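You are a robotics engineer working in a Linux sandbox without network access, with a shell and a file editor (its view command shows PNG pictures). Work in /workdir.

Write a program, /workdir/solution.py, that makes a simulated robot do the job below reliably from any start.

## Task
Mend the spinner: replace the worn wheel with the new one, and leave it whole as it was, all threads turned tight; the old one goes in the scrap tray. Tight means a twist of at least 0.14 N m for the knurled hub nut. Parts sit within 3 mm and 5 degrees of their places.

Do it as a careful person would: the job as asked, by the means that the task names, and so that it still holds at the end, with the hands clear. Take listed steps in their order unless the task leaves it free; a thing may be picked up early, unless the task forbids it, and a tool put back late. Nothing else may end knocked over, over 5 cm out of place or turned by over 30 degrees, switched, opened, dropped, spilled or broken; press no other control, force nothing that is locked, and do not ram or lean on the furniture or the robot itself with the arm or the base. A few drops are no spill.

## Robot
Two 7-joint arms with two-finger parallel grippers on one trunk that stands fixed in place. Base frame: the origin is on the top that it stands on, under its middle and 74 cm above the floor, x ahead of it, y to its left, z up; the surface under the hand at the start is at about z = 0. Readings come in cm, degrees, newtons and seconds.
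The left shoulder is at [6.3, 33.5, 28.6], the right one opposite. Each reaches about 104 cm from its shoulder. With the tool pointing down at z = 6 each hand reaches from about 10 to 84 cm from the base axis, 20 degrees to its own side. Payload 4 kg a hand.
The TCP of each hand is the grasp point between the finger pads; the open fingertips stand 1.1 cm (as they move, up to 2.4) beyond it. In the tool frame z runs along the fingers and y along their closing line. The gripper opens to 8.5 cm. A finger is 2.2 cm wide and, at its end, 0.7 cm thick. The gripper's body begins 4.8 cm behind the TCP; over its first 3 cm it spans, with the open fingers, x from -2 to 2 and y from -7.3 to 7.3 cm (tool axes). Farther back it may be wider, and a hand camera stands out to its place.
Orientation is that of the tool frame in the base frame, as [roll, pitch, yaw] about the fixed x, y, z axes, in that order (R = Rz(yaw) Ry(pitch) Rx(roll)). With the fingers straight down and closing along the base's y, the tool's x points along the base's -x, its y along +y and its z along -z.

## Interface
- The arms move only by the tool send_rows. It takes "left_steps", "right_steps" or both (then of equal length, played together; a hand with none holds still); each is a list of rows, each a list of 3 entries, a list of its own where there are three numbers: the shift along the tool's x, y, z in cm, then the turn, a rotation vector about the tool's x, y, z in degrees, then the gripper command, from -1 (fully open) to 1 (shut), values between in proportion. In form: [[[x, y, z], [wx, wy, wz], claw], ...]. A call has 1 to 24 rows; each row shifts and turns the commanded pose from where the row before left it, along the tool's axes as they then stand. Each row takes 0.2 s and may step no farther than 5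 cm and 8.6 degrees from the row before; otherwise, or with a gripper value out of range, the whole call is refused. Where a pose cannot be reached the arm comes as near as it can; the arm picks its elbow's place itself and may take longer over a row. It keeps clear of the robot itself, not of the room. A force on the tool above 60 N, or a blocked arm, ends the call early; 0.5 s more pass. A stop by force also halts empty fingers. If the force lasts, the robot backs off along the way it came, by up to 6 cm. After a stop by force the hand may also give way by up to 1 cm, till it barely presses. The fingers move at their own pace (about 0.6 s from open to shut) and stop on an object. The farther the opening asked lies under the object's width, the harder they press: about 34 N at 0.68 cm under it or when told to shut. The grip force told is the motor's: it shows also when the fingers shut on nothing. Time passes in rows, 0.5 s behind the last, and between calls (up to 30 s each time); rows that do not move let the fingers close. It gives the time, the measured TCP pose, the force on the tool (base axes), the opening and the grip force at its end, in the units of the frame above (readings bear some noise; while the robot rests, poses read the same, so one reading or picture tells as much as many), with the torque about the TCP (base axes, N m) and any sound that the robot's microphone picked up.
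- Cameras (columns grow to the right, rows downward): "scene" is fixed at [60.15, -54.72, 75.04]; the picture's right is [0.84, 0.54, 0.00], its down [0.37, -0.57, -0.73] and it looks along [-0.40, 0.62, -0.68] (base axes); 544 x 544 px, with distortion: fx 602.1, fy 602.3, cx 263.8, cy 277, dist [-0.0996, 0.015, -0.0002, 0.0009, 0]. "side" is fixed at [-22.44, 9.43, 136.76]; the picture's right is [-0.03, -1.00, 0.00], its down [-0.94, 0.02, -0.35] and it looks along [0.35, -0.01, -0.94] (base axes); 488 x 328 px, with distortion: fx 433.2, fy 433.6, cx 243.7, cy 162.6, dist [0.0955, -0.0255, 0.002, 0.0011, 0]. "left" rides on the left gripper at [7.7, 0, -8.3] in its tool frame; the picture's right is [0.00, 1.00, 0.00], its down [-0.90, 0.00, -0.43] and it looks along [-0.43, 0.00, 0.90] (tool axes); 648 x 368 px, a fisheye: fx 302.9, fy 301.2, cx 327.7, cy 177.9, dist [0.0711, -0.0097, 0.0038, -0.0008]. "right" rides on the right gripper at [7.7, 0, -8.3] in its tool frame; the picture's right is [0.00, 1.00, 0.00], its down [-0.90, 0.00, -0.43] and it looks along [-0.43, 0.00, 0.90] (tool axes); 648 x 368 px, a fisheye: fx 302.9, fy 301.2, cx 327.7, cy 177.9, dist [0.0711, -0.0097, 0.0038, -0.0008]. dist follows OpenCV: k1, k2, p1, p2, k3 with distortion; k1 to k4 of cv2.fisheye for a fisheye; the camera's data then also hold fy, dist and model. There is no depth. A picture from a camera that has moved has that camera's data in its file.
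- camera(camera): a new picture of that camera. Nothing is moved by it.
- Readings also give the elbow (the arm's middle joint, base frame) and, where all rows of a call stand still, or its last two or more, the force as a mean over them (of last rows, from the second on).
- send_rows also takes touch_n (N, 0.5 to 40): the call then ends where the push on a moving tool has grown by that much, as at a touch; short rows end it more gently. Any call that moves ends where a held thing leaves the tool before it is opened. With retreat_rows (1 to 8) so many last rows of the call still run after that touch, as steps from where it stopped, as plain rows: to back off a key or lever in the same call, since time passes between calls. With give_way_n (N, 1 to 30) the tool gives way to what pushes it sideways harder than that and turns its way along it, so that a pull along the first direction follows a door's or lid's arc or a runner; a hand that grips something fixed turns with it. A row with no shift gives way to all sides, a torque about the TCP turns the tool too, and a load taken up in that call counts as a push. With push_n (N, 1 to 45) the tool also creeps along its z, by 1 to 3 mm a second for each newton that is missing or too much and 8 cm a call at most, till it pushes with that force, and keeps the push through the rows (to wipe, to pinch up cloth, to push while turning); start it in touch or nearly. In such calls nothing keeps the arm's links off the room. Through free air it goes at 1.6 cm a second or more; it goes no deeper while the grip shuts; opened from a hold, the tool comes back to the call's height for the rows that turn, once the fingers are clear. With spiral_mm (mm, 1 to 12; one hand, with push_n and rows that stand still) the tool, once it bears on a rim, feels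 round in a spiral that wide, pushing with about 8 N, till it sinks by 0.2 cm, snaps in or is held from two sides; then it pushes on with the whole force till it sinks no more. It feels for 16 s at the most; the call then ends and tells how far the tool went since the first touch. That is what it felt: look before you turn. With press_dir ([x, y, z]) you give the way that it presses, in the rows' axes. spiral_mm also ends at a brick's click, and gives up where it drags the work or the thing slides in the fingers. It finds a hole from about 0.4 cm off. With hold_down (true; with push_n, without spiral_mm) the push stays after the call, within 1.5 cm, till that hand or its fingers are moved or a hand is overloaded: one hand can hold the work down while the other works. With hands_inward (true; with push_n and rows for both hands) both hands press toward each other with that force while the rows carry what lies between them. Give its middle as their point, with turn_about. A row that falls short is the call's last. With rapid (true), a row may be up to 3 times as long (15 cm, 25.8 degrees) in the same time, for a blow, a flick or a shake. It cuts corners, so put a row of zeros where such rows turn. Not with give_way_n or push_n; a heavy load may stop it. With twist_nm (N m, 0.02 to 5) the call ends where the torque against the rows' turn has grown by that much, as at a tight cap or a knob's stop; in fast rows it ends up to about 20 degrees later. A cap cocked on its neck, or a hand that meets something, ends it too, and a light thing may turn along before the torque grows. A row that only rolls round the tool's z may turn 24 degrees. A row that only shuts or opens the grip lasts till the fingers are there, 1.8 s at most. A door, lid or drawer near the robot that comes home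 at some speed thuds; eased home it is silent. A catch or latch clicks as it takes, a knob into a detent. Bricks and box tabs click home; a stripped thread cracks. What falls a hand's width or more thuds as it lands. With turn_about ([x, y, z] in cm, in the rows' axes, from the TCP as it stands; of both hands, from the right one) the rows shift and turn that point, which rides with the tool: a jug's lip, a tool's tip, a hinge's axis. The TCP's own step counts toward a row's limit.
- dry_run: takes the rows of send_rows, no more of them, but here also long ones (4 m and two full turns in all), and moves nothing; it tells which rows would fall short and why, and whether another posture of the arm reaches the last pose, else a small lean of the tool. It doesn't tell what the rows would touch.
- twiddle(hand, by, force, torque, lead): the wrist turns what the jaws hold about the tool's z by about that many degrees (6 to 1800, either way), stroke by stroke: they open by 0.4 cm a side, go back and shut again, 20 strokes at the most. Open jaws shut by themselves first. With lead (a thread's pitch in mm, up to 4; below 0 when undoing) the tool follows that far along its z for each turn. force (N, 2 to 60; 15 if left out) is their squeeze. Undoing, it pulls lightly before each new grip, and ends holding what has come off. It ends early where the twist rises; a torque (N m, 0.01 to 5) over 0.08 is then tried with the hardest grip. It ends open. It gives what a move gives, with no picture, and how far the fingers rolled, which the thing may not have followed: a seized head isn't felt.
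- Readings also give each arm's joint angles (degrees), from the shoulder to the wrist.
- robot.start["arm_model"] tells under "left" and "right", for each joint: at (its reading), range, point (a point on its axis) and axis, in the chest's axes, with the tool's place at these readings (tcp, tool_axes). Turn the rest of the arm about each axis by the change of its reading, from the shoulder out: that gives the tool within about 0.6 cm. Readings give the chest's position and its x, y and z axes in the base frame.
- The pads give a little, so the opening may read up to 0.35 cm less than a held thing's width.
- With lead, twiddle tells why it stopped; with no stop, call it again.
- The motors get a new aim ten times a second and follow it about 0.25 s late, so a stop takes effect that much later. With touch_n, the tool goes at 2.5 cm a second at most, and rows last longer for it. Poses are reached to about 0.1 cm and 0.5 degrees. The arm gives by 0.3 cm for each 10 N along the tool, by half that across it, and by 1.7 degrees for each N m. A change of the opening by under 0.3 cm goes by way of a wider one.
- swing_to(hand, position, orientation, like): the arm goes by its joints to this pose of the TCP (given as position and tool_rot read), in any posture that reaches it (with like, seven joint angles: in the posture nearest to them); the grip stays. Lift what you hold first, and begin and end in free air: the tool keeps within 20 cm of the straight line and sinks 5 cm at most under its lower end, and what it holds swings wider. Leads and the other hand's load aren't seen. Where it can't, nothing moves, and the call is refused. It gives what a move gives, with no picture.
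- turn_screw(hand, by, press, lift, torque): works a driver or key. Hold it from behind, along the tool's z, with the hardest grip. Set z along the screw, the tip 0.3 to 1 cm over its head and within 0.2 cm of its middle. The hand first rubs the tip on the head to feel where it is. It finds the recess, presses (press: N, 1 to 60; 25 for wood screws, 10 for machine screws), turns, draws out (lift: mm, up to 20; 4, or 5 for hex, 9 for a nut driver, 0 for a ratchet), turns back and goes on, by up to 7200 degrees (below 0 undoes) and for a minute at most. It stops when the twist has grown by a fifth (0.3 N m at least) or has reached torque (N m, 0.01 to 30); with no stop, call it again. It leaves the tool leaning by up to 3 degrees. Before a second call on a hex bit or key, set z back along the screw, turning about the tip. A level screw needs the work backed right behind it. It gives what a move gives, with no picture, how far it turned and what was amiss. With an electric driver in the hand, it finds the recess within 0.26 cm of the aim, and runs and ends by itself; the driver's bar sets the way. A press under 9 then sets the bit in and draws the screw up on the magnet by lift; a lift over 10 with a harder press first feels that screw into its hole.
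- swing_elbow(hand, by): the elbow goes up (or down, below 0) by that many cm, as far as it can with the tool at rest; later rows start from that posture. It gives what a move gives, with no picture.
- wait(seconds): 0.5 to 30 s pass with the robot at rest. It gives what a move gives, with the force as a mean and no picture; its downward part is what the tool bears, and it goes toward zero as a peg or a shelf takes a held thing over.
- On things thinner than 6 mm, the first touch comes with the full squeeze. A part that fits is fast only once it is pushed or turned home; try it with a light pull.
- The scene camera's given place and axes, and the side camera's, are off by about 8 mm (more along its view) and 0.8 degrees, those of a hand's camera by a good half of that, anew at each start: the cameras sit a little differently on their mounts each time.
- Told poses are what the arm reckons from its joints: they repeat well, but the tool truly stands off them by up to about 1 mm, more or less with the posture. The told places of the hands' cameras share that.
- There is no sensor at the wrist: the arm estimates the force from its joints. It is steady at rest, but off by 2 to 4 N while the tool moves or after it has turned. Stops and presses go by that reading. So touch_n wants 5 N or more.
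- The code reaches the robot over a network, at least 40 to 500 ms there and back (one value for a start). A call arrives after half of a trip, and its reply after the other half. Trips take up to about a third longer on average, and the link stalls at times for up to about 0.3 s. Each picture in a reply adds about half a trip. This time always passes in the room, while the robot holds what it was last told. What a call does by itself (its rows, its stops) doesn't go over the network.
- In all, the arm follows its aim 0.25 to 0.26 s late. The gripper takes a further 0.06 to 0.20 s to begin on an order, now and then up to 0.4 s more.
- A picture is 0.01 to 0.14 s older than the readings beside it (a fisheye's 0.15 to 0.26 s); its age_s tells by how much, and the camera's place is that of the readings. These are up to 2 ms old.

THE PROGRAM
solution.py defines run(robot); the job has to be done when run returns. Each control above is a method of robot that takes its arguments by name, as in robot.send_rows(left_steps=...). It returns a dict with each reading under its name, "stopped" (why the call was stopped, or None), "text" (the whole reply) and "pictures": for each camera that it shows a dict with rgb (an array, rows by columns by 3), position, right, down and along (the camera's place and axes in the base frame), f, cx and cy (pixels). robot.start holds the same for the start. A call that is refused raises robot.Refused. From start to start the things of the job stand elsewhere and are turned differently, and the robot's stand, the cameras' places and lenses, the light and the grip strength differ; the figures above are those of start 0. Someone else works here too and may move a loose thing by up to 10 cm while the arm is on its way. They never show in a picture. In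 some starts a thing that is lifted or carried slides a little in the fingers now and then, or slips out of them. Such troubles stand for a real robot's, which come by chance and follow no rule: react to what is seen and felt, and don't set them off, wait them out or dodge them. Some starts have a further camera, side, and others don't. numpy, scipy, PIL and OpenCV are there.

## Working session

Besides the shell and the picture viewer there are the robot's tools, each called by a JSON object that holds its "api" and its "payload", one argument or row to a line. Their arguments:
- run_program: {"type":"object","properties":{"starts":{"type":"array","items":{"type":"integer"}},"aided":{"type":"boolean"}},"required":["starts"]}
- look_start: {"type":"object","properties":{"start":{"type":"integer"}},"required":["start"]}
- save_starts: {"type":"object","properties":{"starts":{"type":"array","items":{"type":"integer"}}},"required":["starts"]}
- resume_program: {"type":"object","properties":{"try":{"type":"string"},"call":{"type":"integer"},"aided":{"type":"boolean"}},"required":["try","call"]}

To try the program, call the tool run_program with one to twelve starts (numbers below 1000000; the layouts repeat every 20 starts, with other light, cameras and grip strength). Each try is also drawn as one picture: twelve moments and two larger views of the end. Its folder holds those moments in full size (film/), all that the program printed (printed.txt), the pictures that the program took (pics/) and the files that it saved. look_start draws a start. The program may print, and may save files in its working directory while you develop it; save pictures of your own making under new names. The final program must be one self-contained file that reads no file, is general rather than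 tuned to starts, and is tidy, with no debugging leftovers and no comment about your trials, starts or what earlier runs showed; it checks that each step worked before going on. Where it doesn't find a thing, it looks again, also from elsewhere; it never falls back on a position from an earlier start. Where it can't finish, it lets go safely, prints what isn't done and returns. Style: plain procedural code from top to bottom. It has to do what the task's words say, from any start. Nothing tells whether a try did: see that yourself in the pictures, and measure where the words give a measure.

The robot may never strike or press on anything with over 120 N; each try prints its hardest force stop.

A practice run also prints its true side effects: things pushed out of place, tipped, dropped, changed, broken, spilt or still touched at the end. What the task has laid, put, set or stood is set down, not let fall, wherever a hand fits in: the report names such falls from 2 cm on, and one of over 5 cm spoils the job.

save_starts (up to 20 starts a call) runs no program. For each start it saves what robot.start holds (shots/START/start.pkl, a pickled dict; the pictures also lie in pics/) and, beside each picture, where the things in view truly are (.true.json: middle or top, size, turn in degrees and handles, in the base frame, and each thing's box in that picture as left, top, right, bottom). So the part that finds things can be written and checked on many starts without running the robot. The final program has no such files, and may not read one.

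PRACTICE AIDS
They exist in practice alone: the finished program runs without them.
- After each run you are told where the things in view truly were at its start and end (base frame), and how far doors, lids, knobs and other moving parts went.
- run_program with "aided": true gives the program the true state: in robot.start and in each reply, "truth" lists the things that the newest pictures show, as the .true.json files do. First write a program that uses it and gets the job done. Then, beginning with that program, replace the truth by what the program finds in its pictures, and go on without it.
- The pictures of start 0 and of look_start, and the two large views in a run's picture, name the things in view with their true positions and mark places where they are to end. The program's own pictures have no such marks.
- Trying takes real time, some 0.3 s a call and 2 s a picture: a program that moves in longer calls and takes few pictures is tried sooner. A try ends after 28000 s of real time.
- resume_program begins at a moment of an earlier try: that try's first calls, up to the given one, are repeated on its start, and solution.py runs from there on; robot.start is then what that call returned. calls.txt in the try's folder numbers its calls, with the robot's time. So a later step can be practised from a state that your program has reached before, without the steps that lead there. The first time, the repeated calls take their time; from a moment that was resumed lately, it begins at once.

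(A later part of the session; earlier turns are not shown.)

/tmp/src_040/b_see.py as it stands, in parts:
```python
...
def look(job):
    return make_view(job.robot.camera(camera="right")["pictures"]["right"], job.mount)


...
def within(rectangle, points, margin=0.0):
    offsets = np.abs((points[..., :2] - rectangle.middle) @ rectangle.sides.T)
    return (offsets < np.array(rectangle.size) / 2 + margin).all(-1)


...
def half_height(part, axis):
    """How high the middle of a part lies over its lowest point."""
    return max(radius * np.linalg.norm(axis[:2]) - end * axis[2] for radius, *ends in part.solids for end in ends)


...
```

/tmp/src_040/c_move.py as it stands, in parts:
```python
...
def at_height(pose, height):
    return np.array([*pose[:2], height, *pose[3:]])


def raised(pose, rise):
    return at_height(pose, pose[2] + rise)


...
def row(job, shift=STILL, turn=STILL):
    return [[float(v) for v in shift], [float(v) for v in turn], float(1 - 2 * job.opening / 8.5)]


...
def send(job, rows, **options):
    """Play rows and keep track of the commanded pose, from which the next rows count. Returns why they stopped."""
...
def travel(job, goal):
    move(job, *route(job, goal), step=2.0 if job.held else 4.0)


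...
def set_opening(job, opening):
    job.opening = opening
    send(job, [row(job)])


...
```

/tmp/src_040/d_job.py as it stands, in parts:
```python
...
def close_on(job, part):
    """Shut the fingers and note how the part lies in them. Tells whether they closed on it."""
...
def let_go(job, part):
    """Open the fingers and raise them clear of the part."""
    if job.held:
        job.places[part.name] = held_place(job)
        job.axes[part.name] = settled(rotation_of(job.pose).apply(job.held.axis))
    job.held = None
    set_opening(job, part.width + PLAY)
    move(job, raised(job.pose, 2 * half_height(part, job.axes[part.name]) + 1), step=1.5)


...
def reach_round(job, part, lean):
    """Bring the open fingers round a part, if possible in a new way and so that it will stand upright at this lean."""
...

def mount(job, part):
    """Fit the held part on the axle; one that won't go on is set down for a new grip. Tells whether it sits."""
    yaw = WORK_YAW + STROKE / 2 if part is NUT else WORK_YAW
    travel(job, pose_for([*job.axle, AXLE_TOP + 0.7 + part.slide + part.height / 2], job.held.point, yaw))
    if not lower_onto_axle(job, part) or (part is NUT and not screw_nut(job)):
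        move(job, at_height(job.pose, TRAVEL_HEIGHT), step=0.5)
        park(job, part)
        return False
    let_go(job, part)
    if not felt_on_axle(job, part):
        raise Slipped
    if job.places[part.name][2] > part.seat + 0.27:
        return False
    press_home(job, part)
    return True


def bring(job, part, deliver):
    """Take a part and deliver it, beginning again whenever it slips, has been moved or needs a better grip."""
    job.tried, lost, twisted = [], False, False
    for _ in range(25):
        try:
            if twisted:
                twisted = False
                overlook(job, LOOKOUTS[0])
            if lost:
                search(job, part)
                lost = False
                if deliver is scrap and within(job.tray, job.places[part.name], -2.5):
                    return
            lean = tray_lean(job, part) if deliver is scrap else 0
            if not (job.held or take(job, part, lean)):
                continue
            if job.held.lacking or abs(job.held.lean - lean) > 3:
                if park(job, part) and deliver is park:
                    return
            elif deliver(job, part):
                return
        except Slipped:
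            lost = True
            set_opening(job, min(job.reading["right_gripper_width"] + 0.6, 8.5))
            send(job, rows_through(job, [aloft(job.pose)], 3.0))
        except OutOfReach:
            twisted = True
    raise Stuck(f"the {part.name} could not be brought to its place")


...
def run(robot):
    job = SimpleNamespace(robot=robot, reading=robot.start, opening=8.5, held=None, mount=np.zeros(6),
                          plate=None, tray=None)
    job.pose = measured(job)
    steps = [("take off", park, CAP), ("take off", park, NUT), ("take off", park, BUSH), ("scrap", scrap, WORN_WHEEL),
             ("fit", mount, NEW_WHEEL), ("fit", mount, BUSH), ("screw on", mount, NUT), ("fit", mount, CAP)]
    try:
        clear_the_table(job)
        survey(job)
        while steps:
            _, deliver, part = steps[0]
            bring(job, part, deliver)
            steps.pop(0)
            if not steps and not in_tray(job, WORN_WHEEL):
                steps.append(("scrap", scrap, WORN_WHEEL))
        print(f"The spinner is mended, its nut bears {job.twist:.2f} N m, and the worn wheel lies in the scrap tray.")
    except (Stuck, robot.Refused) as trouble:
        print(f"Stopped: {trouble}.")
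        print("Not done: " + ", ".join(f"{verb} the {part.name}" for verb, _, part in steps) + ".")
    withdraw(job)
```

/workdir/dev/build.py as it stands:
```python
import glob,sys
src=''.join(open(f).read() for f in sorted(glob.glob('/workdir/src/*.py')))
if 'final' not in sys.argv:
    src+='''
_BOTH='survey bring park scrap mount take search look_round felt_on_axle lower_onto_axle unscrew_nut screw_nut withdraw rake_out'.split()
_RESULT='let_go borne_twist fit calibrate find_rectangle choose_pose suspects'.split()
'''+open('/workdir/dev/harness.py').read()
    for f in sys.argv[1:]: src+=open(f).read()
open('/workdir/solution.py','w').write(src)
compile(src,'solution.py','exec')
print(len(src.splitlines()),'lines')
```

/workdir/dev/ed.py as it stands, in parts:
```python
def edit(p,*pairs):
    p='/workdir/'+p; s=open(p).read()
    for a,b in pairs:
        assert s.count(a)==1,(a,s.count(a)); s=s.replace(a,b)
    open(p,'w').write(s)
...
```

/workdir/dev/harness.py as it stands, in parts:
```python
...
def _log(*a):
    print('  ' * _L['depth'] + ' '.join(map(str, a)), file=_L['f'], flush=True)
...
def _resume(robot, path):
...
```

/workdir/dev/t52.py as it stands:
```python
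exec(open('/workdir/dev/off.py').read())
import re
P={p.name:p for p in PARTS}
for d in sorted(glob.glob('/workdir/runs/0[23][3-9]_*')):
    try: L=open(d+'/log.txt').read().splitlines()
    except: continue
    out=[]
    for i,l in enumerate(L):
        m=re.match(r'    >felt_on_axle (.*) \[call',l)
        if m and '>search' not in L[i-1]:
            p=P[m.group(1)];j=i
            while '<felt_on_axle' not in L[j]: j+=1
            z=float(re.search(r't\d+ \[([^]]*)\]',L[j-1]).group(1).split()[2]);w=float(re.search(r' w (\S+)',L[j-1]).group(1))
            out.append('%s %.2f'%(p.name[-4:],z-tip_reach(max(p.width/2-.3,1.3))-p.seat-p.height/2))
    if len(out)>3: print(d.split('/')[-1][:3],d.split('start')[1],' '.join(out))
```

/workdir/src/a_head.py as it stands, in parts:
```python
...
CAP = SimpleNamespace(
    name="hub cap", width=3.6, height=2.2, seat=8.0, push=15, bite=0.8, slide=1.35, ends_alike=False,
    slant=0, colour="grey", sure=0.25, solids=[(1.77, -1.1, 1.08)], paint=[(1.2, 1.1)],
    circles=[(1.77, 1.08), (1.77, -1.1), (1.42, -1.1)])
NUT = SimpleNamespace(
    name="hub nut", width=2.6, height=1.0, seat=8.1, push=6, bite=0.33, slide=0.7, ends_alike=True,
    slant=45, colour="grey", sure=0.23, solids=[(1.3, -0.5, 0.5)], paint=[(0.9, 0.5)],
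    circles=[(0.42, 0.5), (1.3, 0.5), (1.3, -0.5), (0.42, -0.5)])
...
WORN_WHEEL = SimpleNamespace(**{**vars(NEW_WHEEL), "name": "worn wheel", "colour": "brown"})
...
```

```bash
cd /workdir && cat > /tmp/e.py <<'E'
exec(open('/workdir/dev/ed.py').read())
edit('src/d_job.py',
('''                if deliver is scrap and within(job.tray, job.places[part.name], -2.5):
                    return
''',''))
E
python /tmp/e.py; dev/lg 041_start153 556 572 cap | cut -c1-140; dev/e 041_start153; sed -i "s/0\[23\]\[3-9\]_\*/'+sys.argv[1]+'_*/" dev/t52.py; python dev/t52.py 041; for r in runs/04[01]_*; do echo $r $(sed -n '/>bring hub cap mount/,$p' $r/log.txt | grep -oE "(touch_n|push_n).*'heard': '(snap|pop)" | sed -E "s/'.*'/ /"); done
```

```text
#556 rows16 [27.06 7.01 13.11 -120.3 0 0.1] Fz-1.0 w 3.52
>lower_onto_axle hub cap 
#557 cam cap [27.0,6.9,12.1] y-75 t0
INHAND lower_onto_axle hub cap [-0.13 0 -0.37] tilt 0
#558 rows17 T [27.11 7.09 9.23 -120.3 0 0.1] Fz2.4 w 3.52
#559 rows3 {'push_n': 15} [27.11 7.09 9.13 -120.3 0.1 -0] Fz13.0 w 3.52
#560 cam cap [27.0,7.0,8.1] y-75 t0
INHAND let_go hub cap [-0.14 -0.05 -0.35] tilt 0
#561 rows1 [27.09 7.08 9.2 -120.3 0 0.1] Fz-1.4 w 4.8
#562 rows6 [27.08 7.03 11.67 -120.3 0 0.1] Fz-1.5 w 4.8
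>felt_on_axle hub cap 
#563 rows5 [27.08 7.04 11.7 -119.8 -0 0.1] Fz0.7 w 1.52 {'heard': 'snap'}
#564 rows3 T [27.06 7.01 11.7 -119.8 -0.1 0.1] Fz2.2 w 1.48 TOUCH
<felt_on_axle = True
#565 rows3 {'push_n': 15} [27.07 7.04 11.69 -119.8 -0 0.1] Fz16.4 w 1.52
#566 rows5 [27.17 6.94 29.37 -119.8 0.1 0.1] Fz0.5 w 1.52
#567 swing_to {'hand': 'right'} [33.45 0.05 38.2 -0.4 25 -0.3] Fz1.8 w 1.52
#568 rows1 [33.46 0.05 38.18 -0.4 25 -0.3] Fz1.0 w 0.0
#569 cam cap [27.0,7.0,8.1] y-75 t0
<find_rectangle scrap tray = scrap tray@[32.4 -19.6]
<fit () worn wheel (32.400 -19.600 1.400) 5 = ([32.85 -19.43 1.4] 0.777) err [0.45 0.17 0]
>withdraw 
#570 rows1 [33.47 0.02 38.2 0.1 25 -0.3] Fz1.8 w 1.2
#571 rows1 [33.47 0.03 38.2 0.1 25 -0.3] Fz1.5 w 1.2
#572 cam cap [27.0,7.0,8.1] y-75 t0
== 041_start153 
   [hub nut park] INJECT@81 thud@82 sear@85 (0.317 [25.1 -0.6 1.4] [-0.4 -0.8 0.0]) take@96 DROP@103 sear@105 (0.352 [25.5 0.4 1.3] [ 0.0 -0.5 0.8]) HIGHWAY empty@124 (0.328 [25.5 0.4 1.2] [ 0.0 -0.5 0.8]) take@127 
   [bush park] INJECT@147 thud@148 sear@151 (0.761 [27.8 10.9 2.1] [0. 0. 1.]) take@162 
   [new wheel mount] low[0.1,-0.0,0.7]t1@202 sp 
   [bush mount] sear@219 (0.844 [26.7 22.6 1.0] [0. 0. 1.]) take@228 DROP@235 sear@237 (0.488 [32.3 21.7 1.2] [0.6 0.6 0.3]) HIGHWAY empty@256 (0.612 [32.4 21.7 1.1] [0.6 0.6 0.4]) take@259 park@265 sear@272 (0.548 [20.1 18.8 1.2] [ 0.0 -0.9 0.1 ]) take@282 park@288 sear@295 (0.839 [27.3 18.9 1.1] [-0.0 0.1 0.9]) take@304 INJECT@311 thud@312 sear@315 (0.783 [27.7 18.7 1.0] [-0. -0. -1.]) take@326 park@332 sear@339 (0.602 [19.0 -0.3 1.1] [ 0.6 -0.7 0.0]) take@348 park@354 sear@361 (0.862 [27.2 18.9 1.1] [-0.0 0.0 1. ]) take@370 sp 
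   [hub nut mount] DROP@396 sear@398 (0.571 [23.4 -2.6 0.6] [ 0.0 -0.0 1. ]) take@407 park@419 take@428 park@434 sear@440 (0.300 [19.2 0.8 1.4] [-0.6 0.7 -0.0]) take@449 park@455 sear@463 (0.613 [27.3 19.1 0.7 ] [0. 0. 1.]) take@472 sp tw0.33 
   [hub cap mount] low[-0.1,0.0,-0.4]t0@557 let[-0.1,-0.0,-0.4]t0@560
041 147 heel -0.00 bush -0.01  nut 0.04  cap 0.03
041 148 heel -0.00 bush -0.01  nut 0.03  cap 0.06
041 149 heel -0.07 bush -0.05  nut -0.01  cap -0.03
041 150 heel -0.01 bush -0.03  nut 0.04  cap 0.05
041 151 heel -0.05 bush -0.07  nut 0.00  cap -0.02
041 152 heel -0.00 bush -0.01  nut 0.04  cap 0.04
041 153 heel 0.02 bush 0.02  nut 0.07  cap 0.17
041 154 heel -0.01 bush -0.00  nut 0.03  cap 0.03
041 156 heel -0.00 bush -0.02  nut 0.02  cap 0.04
041 158 heel -0.01 bush -0.00  nut 0.03  cap 0.01
runs/040_start126 push_n snap
runs/040_start136 push_n snap
runs/040_start137 push_n snap
runs/040_start138 push_n snap
runs/040_start139 push_n snap
runs/040_start140 push_n snap
runs/040_start141 push_n snap
runs/040_start142 push_n snap
runs/040_start143 push_n snap
runs/040_start144 push_n snap
runs/040_start145 push_n snap
runs/040_start146 push_n snap
runs/041_start147 push_n snap
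runs/041_start148 push_n snap
runs/041_start149 push_n snap
runs/041_start150 push_n snap
runs/041_start151 push_n snap
runs/041_start152 push_n snap
runs/041_start153
runs/041_start154 push_n snap
runs/041_start156 push_n snap
runs/041_start158 push_n snap
```

```bash
cd /workdir && cat > /tmp/e.py <<'E'
exec(open('/workdir/dev/ed.py').read())
edit('src/d_job.py',
('''2 * half_height(part, job.axes[part.name]) + 1), step=1.5)''','''2 * half_height(part, job.axes[part.name]) + 1.6), step=1.5)'''))
E
python /tmp/e.py; grep -n ">mount hub cap" runs/041_start153/log.txt; cat > /tmp/exp.py <<'F'

def _run(robot):
    job = _resume(robot, '/workdir/runs/041_start153/job_555.pkl')
    print(mount(job, CAP), job.places['hub cap'])
    travel(job, raised(job.pose, 2)); look(job)
    reach_round(job, CAP, 0); close_on(job, CAP)
    for _ in range(10): send(job, [row(job, [0, 0, -0.07])] + [row(job)] * 2)
    print(mount(job, CAP), job.places['hub cap'])
    travel(job, raised(job.pose, 2)); look(job)
    reach_round(job, CAP, 0); close_on(job, CAP)
    for _ in range(10): send(job, [row(job, [0, 0, -0.07])] + [row(job)] * 2)
F
python dev/build.py /tmp/exp.py
```

```text
849:  >mount hub cap [call 555]
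1219 lines
```

{"api": "resume_program", "payload": {
  "try": "041_start153",
  "call": 555,
  "aided": true
}}

```text
start 153: the program ran to its end; ended at 1467 s after 54 calls; force stops 0; side effects: wr cap is still touched; picture: runs/042_start153/film.png
truly, at the start (base frame, cm): new wheel middle [20.2, 19.1, 1.0], turned -129.0 degrees; hub cap middle [27.0, 7.0, 8.0], turned -90.0 degrees; worn wheel middle [27.0, 7.0, 5.8], turned -90.0 degrees; scrap tray top [32.0, -20.0, 0.4], turned -90.0 degrees; leaflet middle [51.8, 8.8, 13.3], turned -86.0 degrees; scrap tray middle [32.0, -20.0, 1.3], turned -90.0 degrees
truly, at the end (base frame, cm): new wheel middle [27.0, 7.0, 5.8], turned -127.0 degrees; hub cap middle [27.1, 7.0, 8.6], turned -75.0 degrees; worn wheel middle [32.4, -19.6, 1.4], turned -120.0 degrees; scrap tray top [32.0, -20.0, 0.4], turned -90.0 degrees; leaflet middle [51.8, 8.8, 13.3], turned -86.0 degrees; scrap tray middle [32.0, -20.0, 1.3], turned -90.0 degrees
True [27.1   7.03  8.16]
True [27.1   7.03  8.06]
sim 1466.4 real 65 calls 54
```

```bash
cd /workdir && dev/lg 042_start153 0 70 cap | grep -v "^[<>]" | sed -E 's/\[2[67]\.[0-9]+ [67]\.?[0-9]* /[/' | cut -c1-110
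```

```text
#1 wait {'seconds': 0.5} [17.02 12.03 2.48 -150.1 -0.2 0.2] Fz-1.1 w 3.52
#2 rows16 [13.27 -120.1 0 0] Fz-1.4 w 3.52
#3 rows17 T [9.24 -120.1 0 0] Fz0.9 w 3.52 TOUCH
#4 rows3 {'push_n': 15} [9.12 -120.1 0.2 0] Fz13.5 w 3.52
#5 rows1 [9.19 -120.1 0 0] Fz0.7 w 4.8
#6 rows6 [12.26 -120.1 0.1 0] Fz0.1 w 4.8
#7 rows5 [12.24 -120.1 0 0] Fz0.4 w 1.48
#8 rows5 T [11.69 -120.1 0 -0.1] Fz2.2 w 1.52 TOUCH
#9 rows3 T [11.69 -120.1 0 -0.1] Fz0.5 w 1.48 TOUCH {'heard': 'snap'}
#10 rows3 {'push_n': 15} [11.68 -120.1 0.1 -0.1] Fz16.2 w 1.52
#11 rows5 [12.92 -120.1 0 0] Fz-0.3 w 1.52
#12 cam cap [27.0,7.0,8.1] y-75 t0
choose [9.66 -120 0 0]
#14 rows5 [12.83 -120.1 0 0] Fz-0.8 w 4.8
#15 rows8 T [9.61 -120.1 0 0] Fz-0.1 w 4.8
#16 rows1 [9.65 -119.6 0 -0.1] Fz-1.3 w 3.52
#17 rows3 [9.91 -119.6 0.1 -0.1] Fz-1.5 w 3.52 {'heard': 'pop'}
#18 rows3 [9.78 -119.6 0 -0.1] Fz-0.8 w 3.52
#19 rows3 [9.87 -119.6 0 -0.1] Fz0.2 w 3.52
#20 rows3 [9.97 -119.6 0 -0.1] Fz-1.4 w 3.52
#21 rows3 [9.95 -119.6 0 -0.1] Fz-1.3 w 3.52
#22 rows3 [10.04 -119.6 0 -0.1] Fz-1.4 w 3.52
#23 rows3 [10.16 -119.6 0 -0.1] Fz-0.6 w 3.52
#24 rows3 [10.25 -119.6 0 -0.1] Fz-0.9 w 3.52
#25 rows3 [10.24 -119.6 0 -0.1] Fz-0.6 w 3.52
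#26 rows3 [10.33 -119.6 0 -0.1] Fz-0.7 w 3.52
#27 rows6 [13.34 -119.6 0 -0.1] Fz-0.2 w 3.52
#28 cam cap [27.0,7.0,11.8] y-75 t0
INHAND lower_onto_axle hub cap [-0.1 -0.07 0.05] tilt 0
#29 rows17 T [9.64 -119.6 0 -0.1] Fz0.1 w 3.52 TOUCH
#30 rows2 T [9.64 -119.6 0 -0.1] Fz1.7 w 3.52 TOUCH
#31 rows3 {'push_n': 15} [9.53 -119.6 0 -0.1] Fz14.6 w 3.52 {'heard': 'snap'}
#32 cam cap [27.0,7.0,8.0] y-75 t0
INHAND let_go hub cap [-0.07 -0.04 0.04] tilt 0
#33 rows1 [9.52 -119.6 0 -0.1] Fz1.6 w 4.8
#34 rows6 [12.76 -119.6 0.1 -0.1] Fz-0.5 w 4.8
#35 rows5 [12.74 -119.6 0.1 -0.1] Fz0.2 w 1.52
#36 rows6 T [11.59 -119.6 0 -0.1] Fz2.5 w 1.52 TOUCH
#37 rows3 {'push_n': 15} [11.58 -119.6 0.1 -0.1] Fz15.8 w 1.52
#38 rows5 [12.9 -119.6 0 -0.1] Fz-0.1 w 1.52
#39 cam cap [27.0,7.0,8.0] y-75 t0
choose [9.56 -90 0 0]
#41 rows9 [12.8 -90.1 0.2 0.1] Fz1.3 w 4.8
#42 rows9 T [9.52 -90.2 0.2 0.1] Fz1.0 w 4.8
#43 rows1 [9.57 -90.1 0.2 0.1] Fz2.0 w 3.56
#44 rows3 [9.57 -90.1 0.2 -0] Fz1.8 w 3.56
#45 rows3 [9.57 -90.1 0.3 -0] Fz-1.3 w 3.56
#46 rows3 [9.57 -90.1 0.3 -0] Fz-1.3 w 3.56
#47 rows3 [9.57 -90.1 0.3 -0] Fz-3.2 w 3.56
#48 rows3 [9.88 -90.1 0.2 -0] Fz-0.3 w 3.56 {'heard': 'pop'}
#49 rows3 [10 -90.2 0.2 0.1] Fz-0.7 w 3.56
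#50 rows3 [10 -90.1 0.2 0.1] Fz-1.0 w 3.56
#51 rows3 [10.11 -90.1 0.2 0.1] Fz-0.3 w 3.56
#52 rows3 [10.17 -90.1 0.2 0.1] Fz-0.5 w 3.56
#53 rows3 [10.17 -90.1 0.2 0.1] Fz-0.2 w 3.56
#54 cam cap [27.1,7.0,8.6] y-75 t0
```

```bash
cd /workdir && cat > /tmp/e.py <<'E'
exec(open('/workdir/dev/ed.py').read())
edit('src/d_job.py',
('''    if job.places[part.name][2] > part.seat + 0.27:
        return False
''','''    if stands_proud(job, part):
        return False
'''),
('''def mount(job, part):''','''def stands_proud(job, part):
    """Whether a part was felt above its seat. The cap, which can latch early, is judged finely against the nut."""
    proud, nut_proud = (job.places[one.name][2] - one.seat for one in (part, NUT))
    return proud > (nut_proud + 0.05 + 0.01 * len(job.tried) if part is CAP else 0.27)


def mount(job, part):'''))
E
python /tmp/e.py; awk 'length>120' src/*.py; python dev/build.py; python dev/undef.py; cp -r src /tmp/src_042
cat > dev/inject2.py <<'F'

# ---- practice drop of the worn wheel over the tray
_travel = travel
_once = []
def travel(job, goal):
    if job.held and job.held.part is WORN_WHEEL and not _once and within(job.tray, goal):
        _once.append(1)
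        r = np.random.default_rng(int(_time.time() * 1000) % 2**31)
        g = at_height(goal, 14); g[:2] += r.uniform(-5, 5, 2)
        _travel(job, g)
        _log('INJECT')
        job.robot.send_rows(right_steps=[[[0, 0, 0], [0, 0, 0], -1]] * 3)
        set_opening(job, 0)
    _travel(job, goal)
F
python dev/build.py dev/inject2.py
```

```text
1214 lines
undefined set() unused {'__getattr__', '_resume', '__init__'}
1228 lines
```

{"api": "run_program", "payload": {
  "starts": [160,161,162,163,164,168,169,171],
  "aided": true
}}

```text
start 160: the program ran to its end; ended at 772 s after 350 calls; force stops 0; side effects: wr worn was dropped, not set down; picture: runs/043_start160/film.png
truly, at the start (base frame, cm): new wheel middle [15.9, 26.0, 1.0], turned 94.0 degrees; hub cap middle [17.0, 7.0, 8.0], turned -90.0 degrees; worn wheel middle [17.0, 7.0, 5.8], turned -90.0 degrees; scrap tray top [22.0, -20.0, 0.4], turned -90.0 degrees; leaflet middle [51.2, -1.1, 13.3], turned -91.0 degrees; scrap tray middle [22.0, -20.0, 1.3], turned -90.0 degrees
truly, at the end (base frame, cm): new wheel middle [17.0, 7.0, 5.8], turned 79.0 degrees; hub cap middle [17.0, 7.0, 8.0], turned -89.0 degrees; worn wheel middle [22.4, -19.8, 1.4], turned -110.0 degrees; scrap tray top [22.0, -19.5, 0.4], turned -90.0 degrees; leaflet middle [51.2, -1.1, 13.3], turned -91.0 degrees; scrap tray middle [22.0, -19.5, 1.3], turned -90.0 degrees
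The spinner is mended, its nut bears 0.32 N m, and the worn wheel lies in the scrap tray.
sim 771.5 real 668 calls 350

start 161: the program ran to its end; ended at 776 s after 314 calls; force stops 0; side effects: wr worn was dropped, not set down; picture: runs/043_start161/film.png
truly, at the start (base frame, cm): new wheel middle [10.3, 12.6, 1.0], turned 4.0 degrees; hub cap middle [22.0, -3.0, 8.0], turned -90.0 degrees; worn wheel middle [22.0, -3.0, 5.8], turned -90.0 degrees; scrap tray top [27.0, -30.0, 0.4], turned -90.0 degrees; leaflet middle [55.0, -2.7, 13.3], turned -86.0 degrees; scrap tray middle [27.0, -30.0, 1.3], turned -90.0 degrees
truly, at the end (base frame, cm): new wheel middle [22.0, -3.0, 5.8], turned 4.0 degrees; hub cap middle [22.0, -3.0, 8.0], turned -90.0 degrees; worn wheel middle [27.3, -29.6, 1.4], turned -116.0 degrees; scrap tray top [27.4, -29.9, 0.4], turned -90.0 degrees; leaflet middle [55.0, -2.7, 13.3], turned -86.0 degrees
The spinner is mended, its nut bears 0.46 N m, and the worn wheel lies in the scrap tray.
sim 775.1 real 632 calls 314

start 162: the program ran to its end; ended at 815 s after 335 calls; force stops 0; side effects: none; picture: runs/043_start162/film.png
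truly, at the start (base frame, cm): new wheel middle [22.1, 25.8, 1.0], turned -63.0 degrees; hub cap middle [22.0, 12.0, 8.0], turned -90.0 degrees; worn wheel middle [22.0, 12.0, 5.8], turned -90.0 degrees; scrap tray top [27.0, -15.0, 0.4], turned -90.0 degrees; leaflet middle [55.4, 19.5, 13.3], turned -86.0 degrees; scrap tray middle [27.0, -15.0, 1.3], turned -90.0 degrees
truly, at the end (base frame, cm): new wheel middle [22.0, 12.0, 5.8], turned -63.0 degrees; hub cap middle [22.0, 12.0, 8.0], turned -90.0 degrees; worn wheel middle [27.2, -14.9, 1.4], turned -112.0 degrees; scrap tray top [26.3, -15.1, 0.4], turned -90.0 degrees; scrap tray middle [26.3, -15.1, 1.3], turned -90.0 degrees; leaflet middle [55.4, 19.5, 13.3], turned -86.0 degrees
The spinner is mended, its nut bears 0.39 N m, and the worn wheel lies in the scrap tray.
sim 813.9 real 695 calls 335

start 163: the program ran to its end; ended at 701 s after 310 calls; force stops 0; side effects: none; picture: runs/043_start163/film.png
truly, at the start (base frame, cm): new wheel middle [28.5, 22.3, 1.0], turned -83.0 degrees; hub cap middle [22.0, 2.0, 8.0], turned -90.0 degrees; worn wheel middle [22.0, 2.0, 5.8], turned -90.0 degrees; scrap tray top [27.0, -25.0, 0.4], turned -90.0 degrees; leaflet middle [49.4, -3.2, 13.3], turned -105.0 degrees; scrap tray middle [27.0, -25.0, 1.3], turned -90.0 degrees
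truly, at the end (base frame, cm): new wheel middle [22.0, 2.0, 5.8], turned -84.0 degrees; hub cap middle [22.0, 2.0, 8.0], turned -89.0 degrees; worn wheel middle [27.1, -24.7, 1.4], turned -70.0 degrees; scrap tray top [27.0, -25.0, 0.4], turned -90.0 degrees; leaflet middle [49.4, -3.2, 13.3], turned -105.0 degrees
The spinner is mended, its nut bears 0.34 N m, and the worn wheel lies in the scrap tray.
sim 700.2 real 589 calls 310

start 164: the program ran to its end; ended at 617 s after 301 calls; force stops 0; side effects: wr worn was dropped, not set down; picture: runs/043_start164/film.png
truly, at the start (base frame, cm): new wheel middle [29.6, 29.5, 1.0], turned -128.0 degrees; hub cap middle [27.0, 7.0, 8.0], turned -90.0 degrees; worn wheel middle [27.0, 7.0, 5.8], turned -90.0 degrees; scrap tray top [32.0, -20.0, 0.4], turned -90.0 degrees; leaflet middle [56.0, 18.5, 13.3], turned -84.0 degrees; scrap tray middle [32.0, -20.0, 1.3], turned -90.0 degrees
truly, at the end (base frame, cm): new wheel middle [27.0, 7.0, 5.8], turned -158.0 degrees; hub cap middle [27.0, 7.0, 8.0], turned -75.0 degrees; worn wheel middle [32.4, -19.9, 1.4], turned -118.0 degrees; scrap tray top [32.1, -20.0, 0.4], turned -90.0 degrees; leaflet middle [56.0, 18.5, 13.3], turned -84.0 degrees; scrap tray middle [32.1, -20.0, 1.3], turned -90.0 degrees
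The spinner is mended, its nut bears 0.36 N m, and the worn wheel lies in the scrap tray.
sim 616.7 real 516 calls 301

start 168: the program ran to its end; ended at 851 s after 360 calls; force stops 0; side effects: wr worn was dropped, not set down; picture: runs/043_start168/film.png
truly, at the start (base frame, cm): new wheel middle [16.8, -14.9, 1.0], turned 62.0 degrees; hub cap middle [17.0, -3.0, 8.0], turned -90.0 degrees; worn wheel middle [17.0, -3.0, 5.8], turned -90.0 degrees; scrap tray top [22.0, -30.0, 0.4], turned -90.0 degrees; leaflet middle [46.0, 4.0, 13.3], turned -96.0 degrees; scrap tray middle [22.0, -30.0, 1.3], turned -90.0 degrees
truly, at the end (base frame, cm): new wheel middle [17.0, -3.0, 5.8], turned -168.0 degrees; hub cap middle [17.0, -3.0, 8.0], turned -90.0 degrees; worn wheel middle [22.4, -29.6, 1.4], turned -126.0 degrees; scrap tray top [22.0, -30.1, 0.4], turned -90.0 degrees; leaflet middle [46.0, 4.0, 13.3], turned -96.0 degrees
The spinner is mended, its nut bears 0.34 N m, and the worn wheel lies in the scrap tray.
sim 850.3 real 780 calls 360

start 169: the program ran to its end; ended at 598 s after 307 calls; force stops 0; side effects: none; picture: runs/043_start169/film.png
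truly, at the start (base frame, cm): new wheel middle [11.1, 21.4, 1.0], turned 60.0 degrees; hub cap middle [17.0, 7.0, 8.0], turned -90.0 degrees; worn wheel middle [17.0, 7.0, 5.8], turned -90.0 degrees; scrap tray top [22.0, -20.0, 0.4], turned -90.0 degrees; leaflet middle [45.3, 18.9, 13.3], turned -79.0 degrees; scrap tray middle [22.0, -20.0, 1.3], turned -90.0 degrees
truly, at the end (base frame, cm): new wheel middle [17.0, 7.0, 5.8], turned 105.0 degrees; hub cap middle [17.0, 7.0, 8.0], turned -89.0 degrees; worn wheel middle [22.0, -19.8, 1.4], turned 90.0 degrees; scrap tray top [22.0, -20.0, 0.4], turned -90.0 degrees; leaflet middle [45.3, 18.9, 13.3], turned -79.0 degrees; scrap tray middle [22.0, -20.0, 1.3], turned -90.0 degrees
The spinner is mended, its nut bears 0.51 N m, and the worn wheel lies in the scrap tray.
sim 597.6 real 485 calls 307

start 171: the program ran to its end; ended at 591 s after 286 calls; force stops 0; side effects: none; picture: runs/043_start171/film.png
truly, at the start (base frame, cm): new wheel middle [15.7, 16.5, 1.0], turned -105.0 degrees; hub cap middle [17.0, 2.0, 8.0], turned -90.0 degrees; worn wheel middle [17.0, 2.0, 5.8], turned -90.0 degrees; scrap tray top [22.0, -25.0, 0.4], turned -90.0 degrees; leaflet middle [41.7, 4.3, 13.3], turned -89.0 degrees; scrap tray middle [22.0, -25.0, 1.3], turned -90.0 degrees
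truly, at the end (base frame, cm): new wheel middle [17.0, 2.0, 5.8], turned -135.0 degrees; hub cap middle [17.0, 2.0, 8.0], turned -89.0 degrees; worn wheel middle [22.1, -24.7, 1.4], turned 117.0 degrees; scrap tray top [22.1, -25.0, 0.4], turned -90.0 degrees; leaflet middle [41.7, 4.3, 13.3], turned -89.0 degrees
The spinner is mended, its nut bears 0.35 N m, and the worn wheel lies in the scrap tray.
sim 591.1 real 494 calls 286
```

```bash
cd /workdir; dev/drops 043; dev/e 043 | grep -E "^==|worn|cap mount" | cut -c1-400
```

```text
043_start160 OK  INJ worn/scrap [6, -31, 14]->(6.4,-31.1,1.4) t0
043_start161 OK  INJ worn/scrap [2, -24, 14]->(2.2,-24.0,1.4) t0
043_start162 OK  INJ worn/scrap [7, -23, 14]->(7.5,-23.1,1.4) t0
043_start163 OK  INJ worn/scrap [6, -29, 14]->(5.0,-29.2,1.4) t0
043_start164 OK  INJ worn/scrap [8, -29, 14]->(6.2,-28.7,1.4) t0
043_start168 OK  nut/park [6, 11, 14]->(16.3,20.0,0.5) t0 ; INJ worn/scrap [4, -32, 14]->(3.8,-28.6,1.4) t0
043_start169 OK  INJ worn/scrap [1, -25, 14]->(1.5,-25.4,2.5) t28
043_start171 OK  INJ worn/scrap [1, -29, 14]->(19.9,-27.3,1.0) t0
== 043_start160 
   [worn wheel scrap] INJECT@108 sear@112 (0.751 [ 23.2 -24.2 1.6] [0. 0. 1.]) take@122 sear@132 (0.750 [ 23.2 -24.2 1.6] [0. 0. 1.]) take@142 sear@153 (0.730 [ 23.3 -24.1 1.6] [0. 0. 1.]) take@163 sear@176 (0.723 [ 22. -20.7 1.5] [0.0 0.0 1. ]) take@186 let[0.3,0.1,0.1]t0@198 
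== 043_start161 
   [worn wheel scrap] INJECT@108 thud@109 sear@112 (0.797 [ 24.1 -27.0 1.5] [ 0.0 -0.0 1. ]) take@122 sear@132 (0.783 [ 24.3 -27.1 1.4 ] [ 0.0 -0.0 1. ]) take@142 sear@155 (0.707 [ 27.2 -29. 1.3] [0. 0. 1.]) take@165 let[0.3,0.0,-0.1]t0@176  tw0.46
== 043_start162 
   [worn wheel scrap] INJECT@112 thud@113 sear@116 (0.740 [ 29.4 -11.2 1.4] [0. 0. 1.]) take@126 sear@136 (0.766 [ 29.3 -11.2 1.5 ] [0. 0. 1.]) take@146 sear@156 (0.746 [ 29.2 -11.3 1.5 ] [0. 0. 1.]) take@166 sear@179 (0.737 [ 26.1 -14.0 1.4] [0. 0. 1.]) take@189  tw0.39
== 043_start163 
   [worn wheel scrap] INJECT@108 sear@112 HIGHWAY empty@119 (0.732 [ 27.1 -27.2 1.3] [0. 0. 1.]) take@123 HIGHWAY empty@124 
== 043_start164 
   [worn wheel scrap] INJECT@108 sear@112 (0.715 [ 33.2 -21.7 1.4] [0. 0. 1.]) take@122 
== 043_start168 
   [worn wheel scrap] INJECT@154 sear@158 (0.798 [ 20.7 -31.5 1.5] [0. 0. 1.]) take@171 
== 043_start169 
   [worn wheel scrap] INJECT@108 thud@109 sear@112 (0.792 [ 18.4 -18.3 2.6 ] [0.4 0.0 0.8]) take@122 
== 043_start171 
   [worn wheel scrap] INJECT@108 thud@109 sear@112 (0.444 [ 37.0 -25.3 1.0] [0. 0. 1.]) (0.773 [ 36.9 -25.2 1.1] [-0.0 -0.0 1. ]) take@133 HIGHWAY empty@134  tw0.35
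```

```bash
cd /workdir && for s in 160:186:200 162:189:203 163:123:139 164:122:136 168:171:186; do IFS=: read a b c <<< $s; echo "== $a"; dev/lg 043_start$a $((b+4)) $c worn | grep -vE "^(fit|INHAND|choose)" | cut -c1-100; done
```

```text
== 160
#190 rows4 [22.12 -20.68 5.96 -150.1 -14.8 0.1] Fz0.6 w 6.8
#191 rows8 T [22.19 -20.7 2.96 -150.2 -14.9 0.1] Fz0.0 w 6.8
#192 rows1 [22.2 -20.7 3 -150.2 -14.9 0] Fz2.9 w 5.57
>scrap worn wheel 
#194 rows6 [22.3 -19.9 5.85 -150.2 -14.9 -0.1] Fz0.3 w 5.57
#195 rows4 T [22.32 -19.85 4 -150.2 -15 -0.1] Fz-0.1 w 5.57
#196 rows15 T [22.3 -19.82 3 -150.2 -14.9 0] Fz0.9 w 5.57 TOUCH
#197 rows7 T [22.3 -19.79 3 -150.2 -14.9 -0.1] Fz0.0 w 5.57 TOUCH
#198 cam worn [22.4,-19.8,1.4] y-110 t0
#199 rows1 [22.29 -19.79 3 -150.2 -14.9 0] Fz-1.1 w 6.89
#200 rows6 [22.29 -19.83 6.58 -150.1 -14.9 -0.1] Fz-0.8 w 6.89
== 162
#193 rows4 [26.08 -14.15 5.74 -150.2 0.1 0.2] Fz-0.5 w 6.8
#194 rows8 T [26.07 -14.19 2.74 -150.2 0.1 0.2] Fz0.6 w 6.8
#195 rows1 [26.05 -14.16 2.81 -150 -0.1 -0.1] Fz0.2 w 5.57
>scrap worn wheel 
#197 rows6 [27.08 -14.9 5.76 -150 -0.1 -0.1] Fz-1.7 w 5.57
#198 rows4 T [27.08 -14.93 3.99 -150 -0.1 -0.1] Fz0.1 w 5.57
#199 rows15 T [27.06 -14.96 2.8 -150 -0.1 -0.1] Fz0.1 w 5.57 TOUCH
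#200 cam worn [27.2,-14.9,1.4] y-112 t0
#201 rows1 [27.07 -14.95 2.79 -150 -0.1 -0.1] Fz-0.3 w 6.84
#202 rows6 [27.13 -14.89 6.4 -150 -0 -0.1] Fz-0.4 w 6.84
#203 cam worn [27.2,-14.9,1.4] y-112 t0
== 163
#127 cam worn [27.0,-27.2,1.4] y-70 t0
#128 rows4 [27.14 -27.33 5.66 -104.9 -15.2 0.1] Fz-0.2 w 6.8
#129 rows8 T [27.08 -27.4 2.66 -104.9 -15.2 0] Fz1.2 w 6.8
#130 rows1 [27.09 -27.38 2.69 -104.8 -15.2 0] Fz0.6 w 5.48
>scrap worn wheel 
#132 rows9 [27.04 -24.89 5.75 -104.8 -15.2 0] Fz-0.4 w 5.48
#133 rows4 T [27.14 -24.91 3.9 -104.8 -15.2 0] Fz0.6 w 5.48
#134 rows15 T [27.14 -24.86 2.71 -104.8 -15.2 0] Fz0.2 w 5.48 TOUCH
#135 cam worn [27.1,-24.7,1.4] y-70 t0
#136 rows1 [27.14 -24.86 2.7 -104.8 -15.2 0] Fz0.5 w 6.8
#137 rows6 [27.12 -24.88 6.31 -104.9 -15.2 0] Fz-2.8 w 6.8
#138 cam worn [27.1,-24.7,1.4] y-70 t0
#139 rows6 [27.1 -24.96 30.03 -105.1 -14.8 -0.1] Fz-0.7 w 6.8
== 164
#126 rows4 [33.23 -21.78 5.79 -150.2 0 0] Fz-0.8 w 6.85
#127 rows8 T [33.22 -21.78 2.87 -150.2 0 0] Fz0.4 w 6.85
#128 rows1 [33.22 -21.77 2.88 -150.2 0 0.1] Fz-0.2 w 5.52
>scrap worn wheel 
#130 rows9 [32.33 -19.83 5.85 -150.2 0 0] Fz0.3 w 5.52
#131 rows4 T [32.38 -19.84 3.99 -150.2 0 0] Fz-0.6 w 5.52
#132 rows16 T [32.34 -19.9 2.89 -150.2 0 0.1] Fz0.8 w 5.52 TOUCH
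#133 cam worn [32.4,-19.9,1.4] y-118 t0
#134 rows1 [32.34 -19.9 2.89 -150.2 0 0.1] Fz0.2 w 6.8
#135 rows6 [32.37 -19.85 6.51 -150.2 0.1 0.1] Fz-1.4 w 6.8
#136 cam worn [32.4,-19.9,1.4] y-118 t0
== 168
#175 rows4 [20.89 -31.48 5.92 -149.9 -30.1 0.1] Fz1.3 w 6.85 {'stops so far': 1}
#176 rows8 T [20.95 -31.43 2.98 -149.9 -30.2 0.1] Fz-0.2 w 6.85 {'stops so far': 1}
#177 rows1 [20.98 -31.4 3.03 -149.6 -29.8 -0.3] Fz-1.6 w 5.56 {'stops so far': 1}
>scrap worn wheel 
#179 rows9 [22.53 -29.54 6.01 -165 -29.7 -0.2] Fz-0.8 w 5.56 {'stops so far': 1}
#180 rows4 T [22.6 -29.53 4.14 -165 -29.7 -0.2] Fz-0.2 w 5.56 {'stops so far': 1}
#181 rows16 T [22.62 -29.53 3.03 -165 -29.7 -0.2] Fz0.9 w 5.56 TOUCH {'stops so far': 1}
#182 rows7 T [22.63 -29.53 3.03 -165 -29.7 -0.2] Fz0.4 w 5.56 TOUCH {'stops so far': 1}
#183 cam worn [22.4,-29.6,1.4] y-126 t0
#184 rows1 [22.62 -29.53 3.02 -165 -29.7 -0.2] Fz-0.1 w 6.85 {'stops so far': 1}
#185 rows6 [22.61 -29.54 6.63 -165 -29.7 -0.2] Fz-3.1 w 6.85 {'stops so far': 1}
#186 cam worn [22.4,-29.6,1.4] y-126 t0
```

```bash
cd /workdir && n=$(grep -m1 "stops so far" runs/043_start168/log.txt | grep -oE "#[0-9]+" | head -1 | tr -d '#'); dev/lg 043_start168 $((n-12)) $((n+8)) nut | cut -c1-190; grep -m1 "stops so far" runs/043_start168/log.txt; grep -l "stops so far" runs/0[2-4]*/log.txt
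```

```text
#151 rows1 [17.05 -2.83 7.41 -119.9 -29.9 0] Fz5.2 w 5.52
#152 rows15 [17.03 -2.91 11.95 -119.9 -30 0.1] Fz-2.1 w 5.52
>scrap worn wheel 
choose [22.49 -29.55 3.01 -165 -30.05 0]
#154 rows22 [20.92 -34.56 14.16 -165.2 -29.9 0.5] Fz-1.3 w 5.52
INJECT
#155 rows3 [20.92 -34.57 14.16 -165 -30 -0.1] Fz-0.5 w 8.53
#156 rows1 [20.92 -34.57 14.15 -165 -30 -0.1] Fz-0.2 w 0.0
#157 rows1 [20.92 -34.57 14.15 -165 -30 -0.1] Fz-0.1 w 0.6
#158 rows1 [20.92 -34.57 14.15 -165 -30 -0.1] Fz-0.2 w 0.6
>search worn wheel 
>look_round worn wheel [20.73 -34.62 12.55] 
#159 dry_run8 SHORT right hand would fall short: row 4,5 (row 4: joint 4 at its end (1 is at the shoulder); short by 0.2 cm and 4.0 degrees; another posture of the arm r
  (3 short)
choose [19.73 -32.89 20 -60 0 0]
#163 rows19 [20.04 -33.35 18.47 -87.7 -7.9 -0.2] Fz-1.1 w 8.53 stopped in row 13 (right hand): the arm was blocked (arm near the robot's body) {'stops so far': 1}
#164 cam 
choose [23.38 -30.03 13.04 -120 -15 0]
#166 rows10 [23.39 -30.03 13.06 -120.2 -15.2 0.1] Fz1.4 w 8.53 {'stops so far': 1}
#167 cam 
choose [25.32 -37.27 13.04 -210 -15 0]
#169 rows17 [25.35 -37.32 13.06 -209.9 -14.9 -0] Fz2.1 w 8.53 {'stops so far': 1}
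#170 cam nut [25.2,12.0,0.5] y-6 t0
choose [22.43 -29.57 2.83 -165 -30 0]
>take worn wheel -30.000 
      #163 rows19  t416 [ 20.04 -33.35  18.47 -87.7   -7.9   -0.2 ] F [-1.9, -1.3, -1.1] Tz 0.09 w 8.53 g 0 j7 56.4 ez 69 stopped in row 13 (right hand): the arm was blocked (arm near the robot's body); the commanded pose is now the measured one {'stops so far': 1}
runs/022_start29/log.txt
runs/034_start83/log.txt
runs/043_start168/log.txt
```

```bash
cd /workdir && cat > /tmp/e.py <<'E'
exec(open('/workdir/dev/ed.py').read())
edit('src/d_job.py',
('''        print(f"Stopped: {trouble}.")
        print("Not done: " + ", ".join(f"{verb} the {part.name}" for verb, _, part in steps) + ".")
''','''        undone = ", ".join(f"{verb} the {part.name}" for verb, _, part in steps) or "check the scrap tray"
        print(f"Stopped: {trouble}. Not done: {undone}.")
'''))
E
python /tmp/e.py; python dev/build.py final; python dev/undef.py; awk 'length>120' solution.py; grep -nE "open\(|truth|pickle|print\(|import " solution.py; grep -n "#" solution.py | grep -v "\-\-\-\-" | cut -c1-150; cp -r src /tmp/src_044
```

```text
1110 lines
undefined set() unused set()
9:from contextlib import suppress
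10:from types import SimpleNamespace
12:import cv2
13:import numpy as np
14:from scipy import ndimage
15:from scipy.optimize import least_squares
16:from scipy.spatial.transform import Rotation
1106:        print(f"The spinner is mended, its nut bears {job.twist:.2f} N m, and the worn wheel lies in the scrap tray.")
1109:        print(f"Stopped: {trouble}. Not done: {undone}.")
22:CAMERA = np.array([7.7, 0.0, -8.3])     # in the tool frame
23:WRIST = np.array([0.0, 0.0, -31.0])     # in the tool frame
24:CAMERA_LEAN = 25                        # at this lean the hand's camera looks straight down
26:STAND = np.array([[0, 0, 40, 4.5], [4, 0, 14, 4], [6.3, 33.5, 40, 6], [6.3, -33.5, 40, 6]])   # x, y, top, radius
27:TALL = 28                               # the height assumed for anything unknown
28:LOOKOUTS = [(30, 0, 49), (28, 13, 44), (18, 18, 42), (30, -14, 45)]    # camera places that overlook the table
30:                  (36, -27), (36, -9), (36, 9), (36, 27)])             # spots whose near views cover the table
31:TRAVEL_HEIGHT = 14                      # with the TCP this high, a held part clears the spinner
32:WORK_YAW = -120                         # the middle of the wrist's range
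35:PLAY = 1.2                              # how much wider than a part the fingers open
36:STROKE = 192                            # one turning stroke on the nut
37:PITCH = 0.125                           # of the axle's thread
39:TIGHT = 0.2                             # N m; above the 0.14 asked for, as the reading is noisy
43:# seat: the height of a part's middle on the whole spinner.  push: the force that seats it.
44:# bite: how far the fingertips reach past the middle of its first solid.  slide: how far it can slide and stay held.
45:# ends_alike: it looks the same upside down.  sure: the likeness from which a search takes it as found.
46:# slant: a steep tilt at which it can come to rest, by itself or against an edge.
47:# solids: (radius, bottom, top) of its body.  circles: (radius, height) of its edges.  paint: circles in its colour.
921:    if job.places[NUT.name][2] < NUT.seat + 0.35:   # only a nut that is upside down slides over the thread
925:    send(job, [row(job, [0, 0, -0.3])])     # takes the push offgrep: warning: stray \ before -
grep: warning: stray \ before -
grep: warning: stray \ before -
```

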